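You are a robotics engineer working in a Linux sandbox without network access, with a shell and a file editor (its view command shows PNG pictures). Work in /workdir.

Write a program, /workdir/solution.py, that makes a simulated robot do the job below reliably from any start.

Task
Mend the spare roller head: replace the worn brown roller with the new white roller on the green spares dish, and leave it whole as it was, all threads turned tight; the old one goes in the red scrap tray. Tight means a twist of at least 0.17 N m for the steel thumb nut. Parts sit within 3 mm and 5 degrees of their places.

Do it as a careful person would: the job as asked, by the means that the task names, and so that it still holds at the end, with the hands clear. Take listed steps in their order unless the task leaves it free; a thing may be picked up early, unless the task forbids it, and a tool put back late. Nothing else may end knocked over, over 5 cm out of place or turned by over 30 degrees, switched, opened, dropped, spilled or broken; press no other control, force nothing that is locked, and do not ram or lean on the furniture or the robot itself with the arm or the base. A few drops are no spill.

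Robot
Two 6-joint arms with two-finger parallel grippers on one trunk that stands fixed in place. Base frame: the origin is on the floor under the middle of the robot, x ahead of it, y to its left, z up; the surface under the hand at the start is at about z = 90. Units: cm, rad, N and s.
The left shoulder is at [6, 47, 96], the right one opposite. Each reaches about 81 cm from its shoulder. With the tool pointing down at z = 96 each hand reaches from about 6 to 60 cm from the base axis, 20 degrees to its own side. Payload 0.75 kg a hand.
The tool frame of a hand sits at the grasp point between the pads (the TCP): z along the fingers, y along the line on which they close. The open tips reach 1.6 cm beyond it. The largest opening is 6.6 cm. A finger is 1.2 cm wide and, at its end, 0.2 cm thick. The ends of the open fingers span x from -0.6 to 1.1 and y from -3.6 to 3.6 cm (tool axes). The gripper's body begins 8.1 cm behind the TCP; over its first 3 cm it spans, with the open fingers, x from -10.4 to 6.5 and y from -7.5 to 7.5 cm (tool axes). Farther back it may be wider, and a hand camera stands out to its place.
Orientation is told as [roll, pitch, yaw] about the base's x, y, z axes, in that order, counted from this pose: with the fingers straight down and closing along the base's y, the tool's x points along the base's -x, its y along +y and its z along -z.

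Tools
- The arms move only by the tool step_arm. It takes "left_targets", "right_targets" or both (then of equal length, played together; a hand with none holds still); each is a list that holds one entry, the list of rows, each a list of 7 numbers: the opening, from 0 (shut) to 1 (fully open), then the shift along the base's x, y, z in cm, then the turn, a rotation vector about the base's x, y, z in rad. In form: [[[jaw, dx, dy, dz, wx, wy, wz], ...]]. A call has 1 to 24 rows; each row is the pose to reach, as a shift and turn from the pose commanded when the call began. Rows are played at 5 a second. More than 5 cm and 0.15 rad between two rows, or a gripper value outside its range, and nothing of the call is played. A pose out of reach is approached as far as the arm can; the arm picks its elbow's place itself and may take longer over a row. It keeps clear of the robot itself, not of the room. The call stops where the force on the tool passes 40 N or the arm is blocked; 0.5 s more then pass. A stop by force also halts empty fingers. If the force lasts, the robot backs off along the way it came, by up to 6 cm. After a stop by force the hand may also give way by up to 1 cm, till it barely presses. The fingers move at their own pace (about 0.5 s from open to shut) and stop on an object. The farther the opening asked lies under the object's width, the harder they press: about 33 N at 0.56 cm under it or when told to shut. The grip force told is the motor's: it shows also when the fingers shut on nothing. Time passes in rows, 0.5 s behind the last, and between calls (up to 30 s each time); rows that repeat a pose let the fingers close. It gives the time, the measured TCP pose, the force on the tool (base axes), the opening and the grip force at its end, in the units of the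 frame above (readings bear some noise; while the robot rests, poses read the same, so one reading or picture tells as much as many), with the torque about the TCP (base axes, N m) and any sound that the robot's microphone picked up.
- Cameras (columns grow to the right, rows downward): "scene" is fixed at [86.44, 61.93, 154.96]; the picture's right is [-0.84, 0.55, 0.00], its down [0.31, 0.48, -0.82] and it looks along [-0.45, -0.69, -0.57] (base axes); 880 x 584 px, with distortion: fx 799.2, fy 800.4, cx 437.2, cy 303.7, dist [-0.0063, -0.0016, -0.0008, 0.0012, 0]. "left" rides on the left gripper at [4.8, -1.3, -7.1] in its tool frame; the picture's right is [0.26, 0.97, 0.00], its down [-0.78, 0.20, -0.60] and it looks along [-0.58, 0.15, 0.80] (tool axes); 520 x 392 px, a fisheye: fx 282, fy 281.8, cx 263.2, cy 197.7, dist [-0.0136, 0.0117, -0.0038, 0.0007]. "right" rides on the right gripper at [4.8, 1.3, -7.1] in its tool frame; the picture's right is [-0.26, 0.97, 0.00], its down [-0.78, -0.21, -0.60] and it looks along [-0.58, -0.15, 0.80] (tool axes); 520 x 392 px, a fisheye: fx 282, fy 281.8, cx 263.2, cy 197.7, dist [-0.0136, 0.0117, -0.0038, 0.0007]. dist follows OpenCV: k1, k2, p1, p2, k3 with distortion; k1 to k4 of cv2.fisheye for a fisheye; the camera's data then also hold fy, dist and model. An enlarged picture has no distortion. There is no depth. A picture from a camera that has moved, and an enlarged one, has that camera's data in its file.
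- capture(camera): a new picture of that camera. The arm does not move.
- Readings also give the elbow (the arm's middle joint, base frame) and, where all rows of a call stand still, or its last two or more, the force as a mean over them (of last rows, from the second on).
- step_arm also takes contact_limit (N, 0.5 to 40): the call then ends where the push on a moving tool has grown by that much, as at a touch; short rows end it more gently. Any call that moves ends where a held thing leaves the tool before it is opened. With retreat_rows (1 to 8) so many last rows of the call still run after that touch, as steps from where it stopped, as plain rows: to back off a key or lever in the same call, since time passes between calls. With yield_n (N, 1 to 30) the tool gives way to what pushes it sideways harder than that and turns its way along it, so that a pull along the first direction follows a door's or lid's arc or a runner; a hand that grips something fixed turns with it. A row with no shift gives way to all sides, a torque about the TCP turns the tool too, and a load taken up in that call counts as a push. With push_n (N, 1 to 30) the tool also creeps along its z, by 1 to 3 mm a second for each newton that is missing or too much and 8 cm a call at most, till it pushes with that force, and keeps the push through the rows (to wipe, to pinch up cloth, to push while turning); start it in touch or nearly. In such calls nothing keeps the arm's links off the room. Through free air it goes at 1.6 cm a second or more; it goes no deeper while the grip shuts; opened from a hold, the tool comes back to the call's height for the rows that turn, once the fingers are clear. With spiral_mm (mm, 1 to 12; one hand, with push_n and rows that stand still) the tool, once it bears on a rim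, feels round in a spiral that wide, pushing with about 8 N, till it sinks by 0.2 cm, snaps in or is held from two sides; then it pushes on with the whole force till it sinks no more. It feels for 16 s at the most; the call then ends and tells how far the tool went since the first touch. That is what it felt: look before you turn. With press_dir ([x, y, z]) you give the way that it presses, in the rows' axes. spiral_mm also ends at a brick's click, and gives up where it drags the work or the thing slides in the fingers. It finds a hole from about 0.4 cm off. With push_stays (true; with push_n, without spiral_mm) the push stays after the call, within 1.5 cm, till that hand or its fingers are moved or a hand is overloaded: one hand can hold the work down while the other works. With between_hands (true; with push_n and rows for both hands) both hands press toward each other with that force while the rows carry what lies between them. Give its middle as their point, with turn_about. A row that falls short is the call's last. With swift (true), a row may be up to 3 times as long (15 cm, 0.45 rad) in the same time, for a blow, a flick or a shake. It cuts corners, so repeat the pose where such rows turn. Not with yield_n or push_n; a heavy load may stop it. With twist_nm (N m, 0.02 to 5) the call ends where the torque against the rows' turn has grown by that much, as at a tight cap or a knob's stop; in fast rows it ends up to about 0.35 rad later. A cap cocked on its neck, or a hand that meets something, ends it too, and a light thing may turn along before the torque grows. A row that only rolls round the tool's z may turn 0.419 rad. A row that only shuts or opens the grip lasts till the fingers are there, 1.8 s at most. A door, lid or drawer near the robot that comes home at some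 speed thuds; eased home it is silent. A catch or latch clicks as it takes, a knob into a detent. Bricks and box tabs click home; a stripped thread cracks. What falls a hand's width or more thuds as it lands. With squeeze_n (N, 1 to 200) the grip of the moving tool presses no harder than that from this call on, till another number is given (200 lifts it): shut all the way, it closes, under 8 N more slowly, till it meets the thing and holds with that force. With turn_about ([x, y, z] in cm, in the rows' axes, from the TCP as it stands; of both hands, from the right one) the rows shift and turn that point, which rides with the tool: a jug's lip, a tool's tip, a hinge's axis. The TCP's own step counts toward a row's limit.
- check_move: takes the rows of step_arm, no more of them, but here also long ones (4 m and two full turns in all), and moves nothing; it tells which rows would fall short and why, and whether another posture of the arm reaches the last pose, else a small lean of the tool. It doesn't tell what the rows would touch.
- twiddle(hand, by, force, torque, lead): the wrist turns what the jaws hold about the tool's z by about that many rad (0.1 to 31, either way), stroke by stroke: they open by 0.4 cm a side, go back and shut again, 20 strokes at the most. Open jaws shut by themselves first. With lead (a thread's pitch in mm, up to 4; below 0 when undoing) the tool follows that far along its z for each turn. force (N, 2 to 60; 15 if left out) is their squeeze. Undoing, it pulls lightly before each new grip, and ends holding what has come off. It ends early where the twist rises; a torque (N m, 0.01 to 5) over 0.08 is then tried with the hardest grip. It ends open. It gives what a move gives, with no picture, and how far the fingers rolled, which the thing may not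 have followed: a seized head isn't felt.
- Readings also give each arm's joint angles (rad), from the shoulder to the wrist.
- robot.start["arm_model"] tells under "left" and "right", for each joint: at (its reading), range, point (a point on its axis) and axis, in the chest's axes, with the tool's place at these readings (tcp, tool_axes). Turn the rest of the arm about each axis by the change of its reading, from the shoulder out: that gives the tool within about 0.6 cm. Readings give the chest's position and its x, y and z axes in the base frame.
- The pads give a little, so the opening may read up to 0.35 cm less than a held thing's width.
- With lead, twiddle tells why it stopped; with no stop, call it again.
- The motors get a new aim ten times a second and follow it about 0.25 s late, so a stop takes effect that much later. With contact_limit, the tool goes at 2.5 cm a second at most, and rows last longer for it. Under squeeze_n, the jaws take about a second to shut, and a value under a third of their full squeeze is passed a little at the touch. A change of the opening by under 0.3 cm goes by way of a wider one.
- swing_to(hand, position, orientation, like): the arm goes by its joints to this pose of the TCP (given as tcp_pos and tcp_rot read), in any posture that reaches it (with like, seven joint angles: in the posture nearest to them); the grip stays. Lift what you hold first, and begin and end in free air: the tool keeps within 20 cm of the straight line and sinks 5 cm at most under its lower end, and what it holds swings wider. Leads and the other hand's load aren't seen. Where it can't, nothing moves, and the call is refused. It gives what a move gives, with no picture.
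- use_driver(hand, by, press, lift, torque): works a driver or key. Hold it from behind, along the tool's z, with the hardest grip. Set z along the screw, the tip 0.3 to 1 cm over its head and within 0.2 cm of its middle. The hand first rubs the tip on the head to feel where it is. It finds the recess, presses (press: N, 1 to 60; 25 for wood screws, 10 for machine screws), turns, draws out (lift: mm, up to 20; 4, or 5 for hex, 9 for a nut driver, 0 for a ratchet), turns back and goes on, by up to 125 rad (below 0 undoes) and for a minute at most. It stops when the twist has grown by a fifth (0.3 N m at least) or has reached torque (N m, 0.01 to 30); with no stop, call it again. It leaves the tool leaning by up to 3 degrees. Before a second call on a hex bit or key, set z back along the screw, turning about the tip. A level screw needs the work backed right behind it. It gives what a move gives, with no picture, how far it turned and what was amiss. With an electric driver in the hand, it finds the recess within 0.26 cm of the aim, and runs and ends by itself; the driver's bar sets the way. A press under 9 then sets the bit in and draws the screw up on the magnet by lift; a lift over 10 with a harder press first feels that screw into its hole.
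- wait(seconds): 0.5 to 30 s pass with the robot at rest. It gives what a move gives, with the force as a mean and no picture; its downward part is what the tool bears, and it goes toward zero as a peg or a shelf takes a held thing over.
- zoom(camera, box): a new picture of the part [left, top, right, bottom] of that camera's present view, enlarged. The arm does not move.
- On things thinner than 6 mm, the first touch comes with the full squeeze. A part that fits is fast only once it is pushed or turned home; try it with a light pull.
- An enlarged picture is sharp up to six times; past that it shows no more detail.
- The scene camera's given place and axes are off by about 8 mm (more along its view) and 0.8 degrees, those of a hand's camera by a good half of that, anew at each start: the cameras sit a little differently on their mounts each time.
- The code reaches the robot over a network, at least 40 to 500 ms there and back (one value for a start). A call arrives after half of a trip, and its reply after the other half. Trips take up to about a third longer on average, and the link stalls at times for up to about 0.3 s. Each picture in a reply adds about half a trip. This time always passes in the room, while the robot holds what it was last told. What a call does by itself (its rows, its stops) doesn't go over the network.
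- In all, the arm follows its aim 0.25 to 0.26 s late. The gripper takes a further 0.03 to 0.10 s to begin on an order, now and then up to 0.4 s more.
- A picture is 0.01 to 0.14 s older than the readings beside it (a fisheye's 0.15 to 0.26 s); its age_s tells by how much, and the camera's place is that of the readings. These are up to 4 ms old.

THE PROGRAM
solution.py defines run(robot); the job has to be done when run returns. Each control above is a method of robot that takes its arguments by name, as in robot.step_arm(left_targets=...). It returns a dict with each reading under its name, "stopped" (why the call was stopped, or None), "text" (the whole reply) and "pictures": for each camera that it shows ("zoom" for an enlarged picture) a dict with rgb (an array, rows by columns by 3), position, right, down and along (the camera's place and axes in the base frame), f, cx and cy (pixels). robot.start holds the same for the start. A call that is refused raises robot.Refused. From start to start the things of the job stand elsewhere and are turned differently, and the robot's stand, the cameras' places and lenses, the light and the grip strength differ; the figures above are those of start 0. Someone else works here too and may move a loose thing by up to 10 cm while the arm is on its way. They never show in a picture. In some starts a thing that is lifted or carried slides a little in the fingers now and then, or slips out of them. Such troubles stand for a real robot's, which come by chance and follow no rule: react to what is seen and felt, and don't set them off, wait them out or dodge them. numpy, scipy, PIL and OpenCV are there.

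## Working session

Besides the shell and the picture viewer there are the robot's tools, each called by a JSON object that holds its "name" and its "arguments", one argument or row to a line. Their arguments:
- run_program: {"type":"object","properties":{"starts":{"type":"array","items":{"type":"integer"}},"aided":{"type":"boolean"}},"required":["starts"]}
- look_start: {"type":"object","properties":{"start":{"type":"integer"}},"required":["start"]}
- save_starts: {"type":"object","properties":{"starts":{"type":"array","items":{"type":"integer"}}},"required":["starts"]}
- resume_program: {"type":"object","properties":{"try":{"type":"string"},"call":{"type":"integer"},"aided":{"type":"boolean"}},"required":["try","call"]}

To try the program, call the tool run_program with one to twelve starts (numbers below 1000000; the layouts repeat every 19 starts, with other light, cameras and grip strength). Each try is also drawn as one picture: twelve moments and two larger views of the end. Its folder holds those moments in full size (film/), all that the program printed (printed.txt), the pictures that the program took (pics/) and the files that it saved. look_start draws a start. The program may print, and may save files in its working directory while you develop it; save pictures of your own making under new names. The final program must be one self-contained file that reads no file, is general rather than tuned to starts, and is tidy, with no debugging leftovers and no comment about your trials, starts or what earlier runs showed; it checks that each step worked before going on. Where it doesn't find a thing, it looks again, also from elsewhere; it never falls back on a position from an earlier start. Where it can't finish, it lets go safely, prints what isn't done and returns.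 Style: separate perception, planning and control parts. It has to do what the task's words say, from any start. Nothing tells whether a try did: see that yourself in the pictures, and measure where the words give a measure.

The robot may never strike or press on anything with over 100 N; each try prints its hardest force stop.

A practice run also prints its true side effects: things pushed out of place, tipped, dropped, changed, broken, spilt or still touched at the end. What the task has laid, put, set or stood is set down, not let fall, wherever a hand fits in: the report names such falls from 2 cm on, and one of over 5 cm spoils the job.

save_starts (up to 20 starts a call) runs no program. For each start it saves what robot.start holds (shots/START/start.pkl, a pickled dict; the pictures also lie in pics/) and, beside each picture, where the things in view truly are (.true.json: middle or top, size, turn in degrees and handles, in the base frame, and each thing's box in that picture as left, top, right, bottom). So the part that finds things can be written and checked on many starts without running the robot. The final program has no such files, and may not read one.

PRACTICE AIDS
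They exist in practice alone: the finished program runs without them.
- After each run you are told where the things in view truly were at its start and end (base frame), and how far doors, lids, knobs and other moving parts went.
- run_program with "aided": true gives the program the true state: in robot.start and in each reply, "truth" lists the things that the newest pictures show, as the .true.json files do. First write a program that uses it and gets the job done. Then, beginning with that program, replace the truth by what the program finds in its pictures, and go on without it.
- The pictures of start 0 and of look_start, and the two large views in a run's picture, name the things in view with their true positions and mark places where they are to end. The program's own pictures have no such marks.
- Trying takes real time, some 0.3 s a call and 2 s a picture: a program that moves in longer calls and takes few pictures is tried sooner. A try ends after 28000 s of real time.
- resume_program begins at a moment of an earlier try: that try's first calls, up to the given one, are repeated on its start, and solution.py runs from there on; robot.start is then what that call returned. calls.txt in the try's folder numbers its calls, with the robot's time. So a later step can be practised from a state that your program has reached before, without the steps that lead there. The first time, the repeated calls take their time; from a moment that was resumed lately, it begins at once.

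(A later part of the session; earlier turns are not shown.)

```bash
cd /workdir/dev; cat m35_find.py m36_view.py
```

```text
def best_fit(fits):
    return max(fits, key=lambda fit: fit.support, default=Fit(np.eye(4), 0.0, 0, np.eye(6)))


def fit_fingers(picture, guess):
    """The tool's pose in its camera's frame, from the outline of the open fingers."""
    shape = finger_shape(FULL_OPENING)
    guesses = [raised(guess, depth) for depth in np.arange(-2.4, 2.5, 0.4)]
    spread = (0.7, 0.7, 1.0, 0.007, 0.007, 0.007)
    return best_fit(fit_edges([picture], shape, place, guess, spread, reach=0.03, spacing=0.08)
                    for place in search_edges(picture, shape, guesses, 1.2, keep=5, spacing=0.15))


def fit_head(picture, solids, guess, pivot, others):
    """The head's pose near a guess; an error of the arm's reading turns the view about `pivot`."""
    spread = (2, 2, 2, 0.1, 0.1, 0.1)
    fit = fit_edges([picture], solids, guess, guess, spread, others)
    if fit.support < 0.45:
        turns = np.stack(np.meshgrid(*[(-0.06, 0, 0.06)] * 3), -1).reshape(-1, 3)
        guesses = [guess @ pose(pivot, turn(vector)) @ pose(-pivot) for vector in turns]
        fit = best_fit([fit] + [fit_edges([picture], solids, place, guess, spread, others, reach=0.04)
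                                for place in search_edges(picture, solids, guesses, 1.8, others, keep=4)])
    return fit if fit.support > 0.35 and fit.merit > 55 else None


def fit_resting(picture, shape, guess, up, others):
    """The pose of a body that rests on a level surface; `up` is the vertical in the camera's frame."""
    axis = guess[:3, :3].T @ up
    vertical, level = np.outer(axis, axis), np.eye(3) - np.outer(axis, axis)
    spread = block_diag(level + 0.25 ** 2 * vertical, 0.01 ** 2 * level + 0.25 ** 2 * vertical)
    return fit_edges([picture], shape, guess, guess, spread, others, spacing=0.08)


def fit_leaning(picture, shape, guess, others):
    """The pose of a body that may lean in any way, at any height."""
    return fit_edges([picture], shape, guess, guess, (1, 1, 1, 0.15, 0.15, 0.15), others, spacing=0.08)


def fit_on_seat(picture, part, seat, others):
    """The pose of a part somewhere on its pins or stud."""
    guesses = [seat @ pose(UP * rise) for rise in np.arange(0, part.entry_z - part.seat_z + 0.1, 0.25)]
    spread = (0.05, 0.05, 0.15, 0.004, 0.004, 0.004)
    return best_fit(fit_edges([picture], part.shape(), guess, guess, spread, others, reach=0.012, spacing=0.08)
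                    for guess in guesses)


def fit_load(picture, part, hold, mount, others):
    """The pose of a part between the fingers, where it may have slid or swivelled from the pose `hold`."""
    shape, guess = part.shape(), mount @ hold
    spread = (0.3, 0.3, 0.2, 0.03, 0.03, 0.05)
    fit = fit_edges([picture], shape, guess, guess, spread, others, reach=0.04, spacing=0.08)
    if fit.support < 0.55:
        guesses = [mount @ pose(PAD + UP * slide, turn((0, swivel, 0))) @ pose(-PAD) @ hold
                   for swivel in np.arange(-0.36, 0.4, 0.09) for slide in (-0.3, 0, 0.3, 0.6)]
        other = best_fit(fit_edges([picture], shape, place, place, spread, others, spacing=0.08)
                         for place in search_edges(picture, shape, guesses, 0.7, others, keep=5, spacing=0.1))
        fit = other if other.support > fit.support + 0.08 else fit
    return fit


def colour_of(picture, part, place, others):
    """The median colour of what shows of a part, or None if it is hidden."""
    points = visible_edges(part.shape(), place, others, 0.1)[0]
    pixels = picture.project(apply(place, 0.75 * points + 0.25 * UP * part.height / 2))
    pixels = pixels[picture.contains(pixels)]
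    return np.median(picture.sample(picture.rgb, pixels[None])[0], axis=0) if len(pixels) > 20 else None


# ======================================================================================
# Perception: the bench as seen from above, and the search for things on it
# ======================================================================================

CELL = 0.4
CELLS = np.stack(np.meshgrid(np.arange(14, 72, CELL), np.arange(-56, 68, CELL), [BENCH_Z], indexing="ij"), -1)[:, :, 0]


def share_near(mask, radius):
    """For each cell, the share of the cells around it that the mask holds."""
    steps = np.arange(-int(radius / CELL), int(radius / CELL) + 1) * CELL
    kernel = (np.hypot(steps, steps[:, None]) <= radius).astype(np.float32)
    return cv2.filter2D(mask.astype(np.float32), -1, kernel / kernel.sum(), borderType=cv2.BORDER_CONSTANT)


def cell_of(points):
    return tuple(((points - CELLS[0, 0])[..., :2] / CELL).round().astype(int).clip(0, np.array(CELLS.shape[:2]) - 1).T)


def distance_to(point):
    return np.linalg.norm(CELLS[..., :2] - np.asarray(point)[:2], axis=-1)


def peaks(score, least, apart, most):
    """The cells, best first and some way apart, where a score exceeds `least`."""
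    found = []
    while len(found) < most and score.max() > least:
        found.append(CELLS[np.unravel_index(score.argmax(), score.shape)])
        score = np.where(distance_to(found[-1]) < apart, -np.inf, score)
    return found


def surrounded_by(mask, margin):
    """The cells within a margin of a mask's convex hull."""
    inside = np.zeros(mask.shape, np.uint8)
    if mask.any():
        cv2.fillConvexPoly(inside, cv2.convexHull(cv2.findNonZero(mask.astype(np.uint8))), 1)
    return share_near(inside, margin) > 0.001


def largest_patch(mask):
    labels = cv2.connectedComponents(mask.astype(np.uint8))[1]
    return mask & (labels == np.bincount(labels[mask], minlength=1).argmax())


def is_red(rgb):
    red, green, blue = np.moveaxis(rgb.astype(np.float32), -1, 0)
    return (red > 1.5 * green) & (red > 1.5 * blue) & (red > 70)


class View:
    """A picture taken from the pose `camera`, laid out on the bench's cells; `others` may hide things in it."""

    def __init__(self, picture, camera, others):
        self.picture, self.camera, self.others = picture, camera, others
        points = apply(inverse(camera), CELLS)
        pixels = picture.project(points)
        near = picture.contains(pixels) & (np.linalg.norm(points, axis=-1) < 1.8 * (camera[2, 3] - BENCH_Z))
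        self.seen = near.copy()
        self.seen[near] = self.in_sight(points[near])
        self.colours = picture.sample(cv2.GaussianBlur(picture.rgb, (0, 0), 0.8), pixels)
        self.vivid = self.colours.min(-1) < 0.55 * self.colours.max(-1)
        self.bare, self.tinted = (self.seen & cells for cells in self.bench_colours())

    def in_sight(self, points):
        """Which of some points in the camera's frame nothing known hides."""
        free = np.ones(len(points), bool)
        for solids, place, margin in self.others:
            back = inverse(place)
            free &= ~hidden(apply(back, points), back[:3, 3], solids, margin)
        return free

    def unexplained(self, level):
        """A mask of the pixels that show neither a known body's edge nor what of it stands above a level."""
        picture, size = self.picture, (self.picture.width, self.picture.height)
        grid = np.stack(np.meshgrid(*(np.arange(1.5, side, 4) for side in size)), -1)
        rays = picture.rays(grid)
        fall = np.maximum(-rays @ self.camera[2, :3], 0.1)
        free = self.in_sight((rays * (self.camera[2, 3] - level) / fall[..., None]).reshape(-1, 3)).reshape(fall.shape)
        free &= picture.contains(grid, 0) & (fall > 0.55)
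        mask = cv2.erode(cv2.resize(free.astype(np.float32), size), np.ones((5, 5)))
        for solids, place, _ in self.others:
            pixels = picture.project(apply(place, visible_edges(solids, place, (), 0.1)[0]))
            for column, row in pixels[picture.contains(pixels)].round():
                cv2.circle(mask, (int(column), int(row)), 2, 0, -1)
        return mask

    def bench_colours(self):
        """Smooth cells with the hue of the large pale surface or glare on it; and those a little darker and bluer."""
        tones = np.log(self.colours.astype(np.float32) + 8)
        smooth = cv2.morphologyEx(tones, cv2.MORPH_GRADIENT, np.ones((3, 3))).max(-1) < 0.15
        pale = tones[self.seen & smooth & ~self.vivid & (self.colours.max(-1) > 120)]
        if len(pale) < 100:
            return False, False
        warmth = pale[:, 0] - pale[:, 2]
        change = tones - np.median(pale[warmth >= np.median(warmth)], axis=0)
        bare = ((np.ptp(change, axis=-1) < 0.1) & (change.min(-1) > -0.5)) | (change.min(-1) > -0.04)
        red, green, blue = np.moveaxis(change, -1, 0)
        return smooth & bare, smooth & (-0.5 < red) & (red < -0.02) & (blue > red + 0.09) & (green > red + 0.025)

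    def spots(self, wanted, step):
        """One point for each square of the bench that holds some wanted cells in view."""
        points = CELLS[wanted & self.seen]
        _, square, counts = np.unique(points // step, axis=0, return_inverse=True, return_counts=True)
        return [points[square.ravel() == k].mean(0) for k in np.flatnonzero(counts > 8)]

    def scan(self, shape, stances, wanted, step, keep, **options):
        """The likeliest poses, in the base frame, of a body on the wanted cells."""
        back = inverse(self.camera)
        guesses = [back @ pose(spot) @ stance for spot in self.spots(wanted, step) for stance in stances]
        places = search_edges(self.picture, shape, guesses, 0.7 * step, self.others, keep, up=back[:3, 2], **options)
        return [self.camera @ place for place in places]


def find_head(view, solids):
    """The pose, in the base frame, of the head: a dull block with bare bench around it."""
    fits = []
    bench = view.seen & surrounded_by(share_near(view.bare, 2.0) > 0.9, 2.4)
    for middle in peaks(share_near(bench & ~view.bare & ~view.vivid, 4), 0.5, 10, 2):
        stances = turned(np.eye(4), np.pi, np.pi / 16)
        for block in view.scan(solids[:2], stances, distance_to(middle) < 4.5, 5.0, 3, spacing=0.5, blur=2.5):
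            guesses = [inverse(view.camera) @ block @ upright(0, 0, 0, yaw) for yaw in (0, np.pi)]
            fits += [fit_head(view.picture, solids, guess, UP * BLOCK_TOP, view.others) for guess in guesses]
    best = max(filter(None, fits), key=lambda fit: fit.merit, default=None)
    say('   find_head', best and round(best.merit))
    return view.camera @ best.place if best and best.merit > 130 else None


def find_tray(view):
    """The pose, in the base frame, of a red box of the tray's size."""
    red, shape, best = is_red(view.colours) & view.seen, tray_shape(), None
    for place in view.scan(shape, turned(np.eye(4), np.pi, np.pi / 16), share_near(red, 2.0) > 0.7, 4.0, 3, blur=2.0):
        guess = inverse(view.camera) @ place
        fit = fit_edges([view.picture], shape, guess, guess, (1, 1, 0.3, 0.01, 0.01, 0.2), view.others, reach=0.03)
        say('   tray fit %.2f %d' % (fit.support, fit.count), (view.camera @ fit.place)[:3, 3])
        if fit.support > 0.45 and fit.count > 120 and (best is None or fit.support > best.support):
            best = fit
    if best is None:
        return None
    eye, seen = view.camera[:3, 3], view.camera @ best.place
    return upright(*(eye + (seen[:3, 3] - eye) * (eye[2] - BENCH_Z) / (eye[2] - seen[2, 3])), yaw_of(seen))


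def spread_out(view, part, places, most):
    """The first few of some poses of a part that lie on different lines of sight."""
    eye, kept = view.camera[:3, 3], []
    for place in places:
        ray = unit(part.middle(place) - eye)
        if len(kept) < most and all(np.linalg.norm(np.cross(part.middle(other) - eye, ray)) > 1.2 for other in kept):
            kept.append(place)
    return kept


def likely_places(view, part, bench):
    """Poses, in the base frame, at which a part may rest on the bench."""
    back, shape, mask = inverse(view.camera), part.shape(), view.unexplained(BENCH_Z + part.height)
    stances = [stance for tilt in part.tilts for stance in part.stances(tilt)]
    found = view.scan(shape, stances, bench, 5.0, 200, spacing=0.15, blur=0.9, mask=mask)
    rough = spread_out(view, part, [place for place in found if bench[cell_of(part.middle(place))]], 15)
    fits = [fit_resting(view.picture, shape, back @ place, back[:3, 2], view.others) for place in rough]
    fits = [fit for fit in fits if fit.support > 0.4 and part.may_be(colour_of(view.picture, part, fit.place, view.others))]
    return spread_out(view, part, [view.camera @ fit.place for fit in sorted(fits, key=lambda fit: -fit.merit)], 3)


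def tinted_places(view, bench):
    """Rough poses, in the base frame, of the clear cover: oblong patches that tint the bench."""
    tinted, places = view.tinted & (share_near(bench, 3.5) > 0.999), []
    tinted[tinted] = view.in_sight(apply(inverse(view.camera), CELLS[tinted]))
    tinted &= share_near(tinted, 0.8) > 0.6
    for middle in peaks(share_near(tinted, 3.0), 0.2, 10, 2):
        points = CELLS[tinted & (distance_to(middle) < 10)]
        across = np.linalg.eigh(np.cov(points[:, :2].T))[1][:, 0]
        places.append(upright(*points.mean(0), np.arctan2(across[1], across[0])))
    return places


def likely_perches(view, part, head):
    """Poses, in the base frame, at which a part may lie on the head or lean on it."""
    back, shape = inverse(view.camera), part.shape()
    found = search_edges(view.picture, shape, [back @ head @ perch for perch in part.perches()], 9.0, keep=200,
                         spacing=2 * part.grain, blur=1.2, mask=view.unexplained(BENCH_Z + 10))
    rough = [view.camera @ place for place in found]
    fits = [fit_leaning(view.picture, shape, back @ place, view.others) for place in spread_out(view, part, rough, 12)]
    return spread_out(view, part, [view.camera @ fit.place for fit in sorted(fits, key=lambda fit: -fit.merit)], 4)


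def fit_part(view, part, place, doubt):
    """The fit of a part within about `doubt` of a place in the base frame: posed as there, or else in any way."""
    picture, shape, others, back = view.picture, part.shape(), view.others, inverse(view.camera)
    middle, up, level = part.middle(place), back[:3, 2], part.lowest(place)
    level = BENCH_Z if level < BENCH_Z + 0.7 else level

    def found(guesses, keep, **options):
        return search_edges(picture, shape, [back @ g for g in guesses], doubt, others, keep, part.grain, **options)

    def better(fit, other, lead):
        return other if other.support > fit.support + lead and other.count > 0.5 * fit.count else fit

    fit = best_fit(fit_resting(picture, shape, guess, up, others) for guess in [back @ place, *found([place], 2, up=up)])
    say('      fit same %.2f %d' % (fit.support, fit.count))
    if fit.support < 0.7:
        spot = pose((*middle[:2], level))
        guesses = [guess for tilt in part.tilts for guess in found([spot @ s for s in part.stances(tilt)], 3, up=up)]
        other = best_fit(fit_resting(picture, shape, guess, up, others) for guess in guesses)
        say('      fit resting %.2f %d tilt %.2f' % (other.support, other.count, tilt_of(view.camera @ other.place)))
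        fit = better(fit, other, 0.03)
    if fit.support < (0.62 if level == BENCH_Z and tilt_of(place) < 0.08 and not part.lost else 0.72):
        leaning = [pose(middle) @ attitude for attitude in part.attitudes()]
        guesses = found([raised(guess, max(BENCH_Z - part.lowest(guess), 0)) for guess in leaning], 6)
        other = best_fit(fit_leaning(picture, shape, guess, others) for guess in [fit.place, *guesses])
        say('      fit leaning %.2f %d tilt %.2f z %.2f' % (other.support, other.count, tilt_of(view.camera @ other.place), part.lowest(view.camera @ other.place)))
        if part.lowest(view.camera @ other.place) > BENCH_Z - 0.8:
            fit = better(fit, other, 0.08)
    return fit
```

```bash
cd /workdir/dev; cat m38_eye.py m70_job.py
```

```text
# ======================================================================================
# Perception: what is known of the scene, and how a hand's camera keeps it up to date
# ======================================================================================


class Scene:
    """Poses are in the base frame, as the calibrated arms know it."""

    def __init__(self):
        self.head, self.head_lost, self.head_touched = None, True, False
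        self.tray = None
        self.bare = np.zeros(CELLS.shape[:2], bool)
        self.nuts = [Nut(0, STUD_Y), Nut(0, -STUD_Y)]
        self.cover, self.plate = Cover(0, 0), Plate(0, 0)
        self.rollers = [Roller(*pin) for pin in PINS]
        self.worn, self.new = None, Roller(0, 0, seated=False)
        self.new.name, self.new.lost = "new roller", True
        self.parts = [*self.nuts, self.cover, self.plate, *self.rollers, self.new]

    def place_of(self, part):
        return raised(self.head @ part.seat, part.rise) if part.seated else part.place

    def head_solids(self, without=None):
        return head_shape() + [solid for part in self.parts if part.seated and part is not without
                               for solid in part.shape(*(part.seat[:3, 3] + UP * part.rise))]

    def lying_about(self, without=None):
        return [part for part in self.parts
                if not part.seated and not part.lost and part.place is not None and part is not without]

    def bodies(self, without=None):
        """All that stands on the bench, as (solids, pose)."""
        bodies = [(part.shape(), part.place) for part in self.lying_about(without)]
        if self.tray is not None:
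            bodies.append((tray_walls(), self.tray))
        return bodies + [(self.head_solids(without), self.head)]

    def site(self):
        return BENCH_MIDDLE if self.head is None else self.head[:3, 3]

    def obstacles(self, without=None):
        return self.bodies(without) + [side_wall(self.site())]

    def bench(self):
        """The cells of the bench as far as it has been seen, and a little beyond."""
        return surrounded_by(largest_patch(share_near(self.bare, 1.0) > 0.95), 3.0)

    def stands(self, part):
        """Tell whether a part is seated or upright on the bench."""
        return part.seated or (tilt_of(part.place) < 0.08 and part.place[2, 3] < BENCH_Z + 1.2)

    def in_tray(self, part):
        if part not in self.lying_about() or self.tray is None:
            return False
        return (np.abs(apply(inverse(self.tray), part.middle(part.place))[:2]) < (3.2, 4.2)).all()


class Eye:
    """A hand's camera. It takes pictures from where the arm is."""

    def __init__(self, arm, scene):
        self.arm, self.scene = arm, scene

    def hand_in_front(self, margin=0.1):
        arm = self.arm
        load = [(arm.load.shape(), arm.mount @ arm.hold, margin)] if arm.load else []
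        return [(finger_shape(arm.opening), arm.mount, margin), *load]

    def all_in_front(self, without=None):
        """What may hide things, as (solids, pose in the camera's frame, margin)."""
        back = inverse(self.arm.camera)
        bodies = [] if self.scene.head_lost else self.scene.bodies(without)
        return self.hand_in_front(0.15) + [(solids, back @ place, 0.1) for solids, place in bodies]

    def view(self, contrast=1.0):
        """A view of the bench; with a calibrated arm it also goes into the map of bare places."""
        arm, scene = self.arm, self.scene
        view = View(arm.capture(contrast), arm.camera, self.hand_in_front(0.2))
        if arm.calibration.lessons:
            scene.bare = (scene.bare | view.bare) & ~(view.seen & view.vivid)
        return view

    def sight_fingers(self):
        arm = self.arm
        picture = arm.zoom(np.array([0, 0, 10.0]), 6.0)
        return fit_fingers(picture, inverse(picture.place) @ arm.reading)

    def spot_head(self):
        scene = self.scene
        place = find_head(self.view(), scene.head_solids())
        if place is not None:
            scene.head, scene.head_touched = upright(*place[:2, 3], BENCH_Z, yaw_of(place)), True
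        return place is not None

    def sight_head(self):
        """Correct the arm's calibration by the head, or the head's pose if that may have changed."""
        arm, scene = self.arm, self.scene
        fit = fit_head(arm.capture(), scene.head_solids(), inverse(arm.camera) @ scene.head,
                       apply(inverse(scene.head), arm.tool[:3, 3]), self.hand_in_front())
        scene.head_lost = fit is None
        if fit is None:
            raise Setback("the roller head is not where it was")

        def follow():
            seen = arm.camera @ fit.place
            scene.head, scene.head_touched = upright(*seen[:2, 3], BENCH_Z, yaw_of(seen)), False

        error = pose_error(arm.camera @ fit.place, scene.head)
        say('   head sup %.2f %d' % (fit.support, fit.count), error[:3], np.degrees(error[3:]), scene.head_touched)
        moved = scene.head_touched or (arm.calibration.lessons > 2 and np.linalg.norm(error * (1, 1, 0, 0, 0, 15)) > 0.8)
        if moved:
            follow()
        tool = inverse(fit.place) @ arm.mount
        carry, doubt = adjoint(inverse(tool)), fit.covariance + moved * np.diag([4.0, 4.0, 0, 0, 0, 0.02])
        arm.calibration.learn(arm.joints, arm.reading, scene.head @ tool, carry @ doubt @ carry.T)
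        if moved:
            follow()
        return fit.place

    def sight_seat(self, part):
        """Tell whether a part is on its pins or stud, and note how far above its seat."""
        scene, head = self.scene, self.sight_head()
        seat, others = head @ part.seat, self.hand_in_front() + [(scene.head_solids(part), head, 0.0)]
        picture = self.arm.zoom(part.middle(seat), part.radius + 2.0, part.contrast)
        fit = fit_on_seat(picture, part, seat, others)
        say('   seat', part.name, 'sup %.2f' % fit.support, fit.count, as_vector(inverse(seat) @ fit.place), colour_of(picture, part, fit.place, others))
        if fit.support < 0.4 or not part.may_be(colour_of(picture, part, fit.place, others)):
            return False
        part.seated, part.lost, part.rise = True, False, max((inverse(seat) @ fit.place)[2, 3], 0.0)
        return True

    def sight_worn_roller(self):
        """Tell whether just one of the head's rollers is brown, and note which."""
        scene, head = self.scene, self.sight_head()
        picture = self.arm.zoom(apply(head, UP * PLATE_SEAT), 5.0)
        brown = [roller for roller in scene.rollers if is_brown(colour_of(
            picture, roller, head @ roller.seat, self.hand_in_front() + [(scene.head_solids(roller), head, 0.0)]))]
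        if len(brown) == 1:
            scene.worn = brown[0]
            scene.worn.name, scene.worn.may_be, scene.new.seat = "worn roller", is_brown, scene.worn.seat
        return len(brown) == 1

    def examine(self, part, place, doubt):
        """How well a part matches an enlarged picture of a place, from 0 to 1, and its pose there."""
        arm, scene, others = self.arm, self.scene, self.all_in_front(part)
        picture = arm.zoom(part.middle(inverse(arm.camera) @ place), part.radius + 1.5 + doubt, part.contrast)
        fit = fit_part(View(picture, arm.camera, others), part, place, doubt)
        seen = part.aligned(arm.camera @ fit.place, pose(rotation=turn((0, -0.3, 0))) if part.lost else place)
        say('   part', part.name, 'sup %.2f' % fit.support, fit.count, 'tilt %.2f' % tilt_of(seen), part.middle(seen), pose_error(seen, place), colour_of(picture, part, fit.place, others))
        middle = part.middle(seen)
        edge_on = part.radius > part.height and abs(unit(middle - arm.camera[:3, 3]) @ seen[:3, 2]) < 0.25
        apart = room(middle, scene.bodies(part)) > min(part.height / 2 - 0.6, 0.2)
        possible = (fit.count > 50 * part.radius + 20 and apart and not edge_on and scene.bench()[cell_of(middle)]
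                    and part.may_be(colour_of(picture, part, fit.place, others)))
        return fit.support * possible, levelled(seen) if tilt_of(seen) < 0.08 else seen

    def sight_part(self, part, least=0.45):
        """Tell whether a part is about where it is thought to be, and note exactly where."""
        support, seen = self.examine(part, part.place, 1.2)
        part.lost = support < least
        if part.lost:
            part.misses.append(part.middle(part.place))
        else:
            part.place = seen
        return not part.lost

    def suspects(self, part, view, on_head):
        """Where a part may be in a view, as (pose, how far off that may be, what else speaks for it)."""
        scene, view.others = self.scene, self.all_in_front(part)
        bodies, around = scene.bodies(part), share_near(scene.bare, part.radius + 4).clip(max=0.5)
        if isinstance(part, Cover):
            yield from ((place, 3.0, 0.2) for place in tinted_places(view, scene.bench()))
        else:
            yield from ((place, 0.8, 0.2 * around[cell_of(part.middle(place))])
                        for place in likely_places(view, part, scene.bench()) if room(part.middle(place), bodies) > 0)
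        if on_head:
            yield from ((place, 0.8, 0.05)
                        for place in likely_perches(view, part, scene.head) if room(part.middle(place), bodies) > 0)

    def spot_part(self, part, view=None, on_head=False):
        """What looks like a part in a view, by default a new one, as (score, pose)."""
        finds, view = [], view or self.view(part.contrast)
        for place, doubt, credit in self.suspects(part, view, on_head):
            support, seen = self.examine(part, place, doubt)
            if support > 0.45:
                finds.append((support + credit, seen))
            if support + credit > 0.78:
                break
        return finds

    def sight_tray(self):
        """Tell whether the tray is seen, and note where."""
        tray = find_tray(self.view())
        if tray is not None:
            self.scene.tray = tray
        return tray is not None

    def vivid_share(self, point, radius):
        """How much of what is seen around a point has a strong colour, as the tray and the dish have."""
        view = self.view()
        near = view.seen & (distance_to(point) < radius)
        say('   vivid', near.sum(), view.vivid[near].sum())
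        return view.vivid[near].sum() / max(near.sum(), 1)

    def sight_load(self):
        """Tell whether the load is seen in the fingers, and note how it sits there."""
        arm, part = self.arm, self.arm.load
        picture = arm.zoom(part.middle(arm.mount @ arm.hold), part.radius + 1.5, part.contrast)
        fit = fit_load(picture, part, arm.hold, arm.mount, [(finger_shape(arm.opening), arm.mount, 0.08)])
        say('   load', part.name, 'sup %.2f' % fit.support, fit.count, as_vector(inverse(arm.mount @ arm.hold) @ fit.place), arm.opening)
        if fit.support > 0.3:
            arm.hold = inverse(arm.mount) @ fit.place
        return fit.support > 0.3


# ======================================================================================
# Control: the job. Each step goes on from what is known, so it can be repeated after a setback.
# ======================================================================================

TRIES = 8
LIKELY = 0.66
SEAT_TOLERANCE, NUT_TOLERANCE = 0.2, 0.36


class Job:
    def __init__(self, robot):
        link, self.scene = Link(robot), Scene()
        self.hands = [Hand(link, side, self.scene) for side in ("left", "right")]
        self.arms = [hand.arm for hand in self.hands]

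    def steps(self):
        scene = self.scene
        yield "find the head, the new roller and the scrap tray", self.survey
        for part in (*scene.nuts, scene.cover, scene.plate):
            yield f"take the {part.name} off", partial(self.take_off, part)
        yield "put the worn roller in the scrap tray", self.scrap
        for part in (scene.new, scene.plate, scene.cover):
            yield f"put the {part.name} on", partial(self.put_on, part)
        for nut in reversed(scene.nuts):
            yield "screw the thumb nut on tight", partial(self.fasten, nut)
        yield "check that the worn roller is in the scrap tray", self.scrap

    def work(self):
        """Do the steps in turn; return what is left undone."""
        steps = list(self.steps())
        for index, (task, step) in enumerate(steps):
            say('STEP', index, task)
            trouble = self.persist(step)
            if trouble:
                return [f"{task} ({trouble})"] + [task for task, _ in steps[index + 1:]]
        return []

    def persist(self, step):
        """Try a step several times; return the last setback if it never works."""
        for attempt in range(TRIES):
            try:
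                self.recover()
                if attempt and attempt % 2 == 0:
                    self.clear_way_for(None)
                return step()
            except Setback as setback:
                say('SETBACK', setback)
                trouble = setback
        return trouble

    def recover(self):
        """Get both hands empty and open, and find the head again if it has gone."""
        for hand in self.hands:
            hand.open_if_empty()
        if self.scene.head_lost and self.scene.head is not None:
            self.find_head()
        for hand in self.hands:
            if hand.arm.load:
                hand.park()

    def finish(self):
        """Put down what is still held, and take the hands away."""
        for hand in sorted(self.hands, key=lambda hand: hand.resting):
            for _ in range(TRIES):
                try:
                    hand.open_if_empty()
                    if hand.arm.load:
                        hand.park()
                    hand.rest()
                    break
                except Setback as setback:
                    print(f"Taking the {hand.arm.side} hand away: {setback}")

    # ---- choosing a hand ----

    def clear_way_for(self, arm):
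        for hand in self.hands:
            if hand.arm is not arm:
                hand.rest()

    def hand_of(self, arm, calibrated=True):
        """An arm's hand, ready to work, with the other one out of its way."""
        self.clear_way_for(arm)
        hand = self.hands[self.arms.index(arm)]
        if calibrated and not arm.calibration.lessons:
            hand.calibrate()
        return hand

    def hand_for(self, point):
        """The hand that works best at a point; the one at work is preferred."""
        return self.hand_of(min(self.hands, key=lambda hand: effort(hand.arm, point) + 0.15 * hand.resting).arm)

    def hand_to_take(self, part):
        """The hand that gets the best grip on a part; the one at work is preferred."""
        return self.hand_of(min(self.hands, key=lambda hand: best_grasp(hand.arm, self.scene, part)[0] + hand.resting).arm)

    # ---- finding things ----

    def sweep(self, middle, calibrated=True):
        """Bring the hands to look at the bench, first around a point and then all along; yield each when it is there."""
        points = lookout_points(self.scene.site(), middle)
        for hand in sorted(self.hands, key=lambda hand: (not can_look_at(hand.arm, points[0]), hand.resting)):
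            for point in [point for point in points if can_look_at(hand.arm, point)]:
                self.hand_of(hand.arm, calibrated).look_from(lookout(hand.arm, point))
                yield hand
            points = [point for point in points if not can_look_at(hand.arm, point)]

    def find_head(self):
        scene = self.scene
        for hand in self.sweep(scene.site(), calibrated=False):
            if hand.eye.spot_head():
                scene.head_lost = False
                if hand.arm.calibration.lessons and not hand.arm.load:
                    hand.look_at_head()
                    hand.eye.sight_head()
                return
        raise Setback("the roller head is nowhere to be seen")

    def survey(self):
        scene, finds = self.scene, []
        if scene.head is None:
            self.find_head()
        for count, hand in enumerate(self.sweep(scene.site())):
            view = hand.eye.view(scene.new.contrast)
            if scene.tray is None:
                scene.tray = find_tray(view)
            if scene.new.lost and not any(score > LIKELY for score, _ in finds):
                finds += hand.eye.spot_part(scene.new, view)
            if count >= 5 and scene.tray is not None and self.confirm(scene.new, finds, LIKELY):
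                return
        if scene.tray is None or not self.confirm(scene.new, finds, 0.4):
            raise Setback("the new roller or the scrap tray is nowhere to be seen")

    def find_tray(self):
        """Look at the tray anew; return the hand that sees it."""
        for hand in self.sweep(self.scene.tray[:3, 3]):
            if hand.eye.sight_tray():
                return hand
        raise Setback("the scrap tray is nowhere to be seen")

    def confirm(self, part, finds, least):
        """Take a closer look at the best of some finds, while they score enough; tell whether the part is found."""
        def worth(find):
            return find[0] - 0.15 * sum(np.linalg.norm(part.middle(find[1]) - miss) < 1.5 for miss in part.misses)

        while part.lost:
            finds.sort(key=worth)
            if not finds or worth(finds[-1]) < least:
                return False
            part.place = finds.pop()[1]
            hand = self.hand_for(part.place[:3, 3])
            hand.look_from(viewpoint(hand.arm, part.middle(part.place), 7, 2.0))
            hand.eye.sight_part(part, 0.5)
        return True

    def search_head(self, part):
        """Look at the head from two sides; yield what may be a part on it or near it."""
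        for yaw in (0.0, 1.0):
            hand = self.hand_for(self.scene.site())
            hand.look_at_head(yaw)
            yield [] if hand.eye.sight_seat(part) else hand.eye.spot_part(part, on_head=True)

    def locate(self, part):
        """Look for a part that has been moved or has fallen, on the head and on the bench, the nearer first."""
        scene, finds = self.scene, []
        if not part.lost:
            return
        last, part.seated = scene.place_of(part)[:3, 3], False
        part.place = pose(last)
        searches = self.search_head(part), (hand.eye.spot_part(part) for hand in self.sweep(last))
        for seen in chain(*(searches if np.linalg.norm((last - scene.site())[:2]) < 10 else reversed(searches))):
            finds += seen
            if self.confirm(part, finds, LIKELY):
                return
        if not self.confirm(part, finds, 0.4):
            part.place = pose(last)
            raise Setback(f"the {part.name} is nowhere to be seen")

    # ---- moving parts ----

    def stand_up(self, part):
        """Make sure that a part is seated or stands on the bench; if it has toppled, turn it up bit by bit."""
        for _ in range(6):
            self.locate(part)
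            if self.scene.stands(part):
                return
            hand = self.hand_to_take(part)
            hand.take(part)
            hand.park()
        raise Setback(f"the {part.name} does not stand up")

    def fetch(self, part, point, goals_for):
        """Get a part into the hand that can best bring it to a point; return that hand."""
        arm, spot = plan_carry(self.arms, self.scene, part, point)
        if spot is not None:
            helper = self.hand_of(next(other for other in self.arms if other is not arm))
            helper.take(part, rest_goals(helper.arm, part, spot))
            helper.park(spot)
        hand = self.hand_of(arm)
        hand.take(part, goals_for(arm))
        return hand

    def take_off(self, part):
        self.stand_up(part)
        if part.seated:
            hand = self.hand_for(self.scene.place_of(part)[:3, 3])
            if isinstance(part, Nut):
                hand.unscrew(part)
            else:
                hand.take(part)
            hand.park()

    def pick_out_worn_roller(self):
        hand = self.hand_for(self.scene.site())
        for yaw in (0.0, 0.7, -0.7):
            hand.look_at_head(yaw)
            if hand.eye.sight_worn_roller():
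                return
        raise Setback("no brown roller is to be seen in the head")

    def scrap(self):
        scene = self.scene
        if scene.worn is None:
            self.pick_out_worn_roller()
        worn, hand = scene.worn, self.find_tray()
        if scene.in_tray(worn):
            hand.eye.sight_part(worn)
        self.locate(worn)
        if not scene.in_tray(worn):
            floor = apply(scene.tray, UP * TRAY_FLOOR)
            self.fetch(worn, floor, lambda arm: rest_goals(arm, worn, floor, worn.tilts)).put_in_tray()

    def put_on(self, part):
        scene = self.scene
        self.stand_up(part)
        if not part.seated or part.rise > SEAT_TOLERANCE:
            hand = self.fetch(part, (scene.head @ part.seat)[:3, 3] + UP * 2, lambda _: seat_goals(scene, part))
            hand.fit_on()
            if not hand.eye.sight_seat(part) or part.rise > SEAT_TOLERANCE:
                part.lost = True
                raise Setback(f"the {part.name} does not sit in its place")

    def fasten(self, nut):
        scene = self.scene
        seat = (scene.head @ nut.seat)[:3, 3]
        self.stand_up(nut)
        if not nut.seated:
            self.fetch(nut, seat, lambda _: seat_goals(scene, nut)).start_thread()
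        hand = self.hand_for(seat)
        resists = hand.run_down(nut)
        hand.look_at_nut(nut)
        if nut.rise > NUT_TOLERANCE:
            self.take_off(nut)
            raise Setback("a thumb nut has stuck on its stud" if resists else "a thumb nut has not caught its thread")
        if not hand.tighten(nut):
            raise Setback("a thumb nut does not get tight")


def run(robot):
    job = Job(robot)
    undone = job.work()
    job.finish()
    print("Not done: " + "; ".join(undone) if undone else "The roller head is mended.")
```

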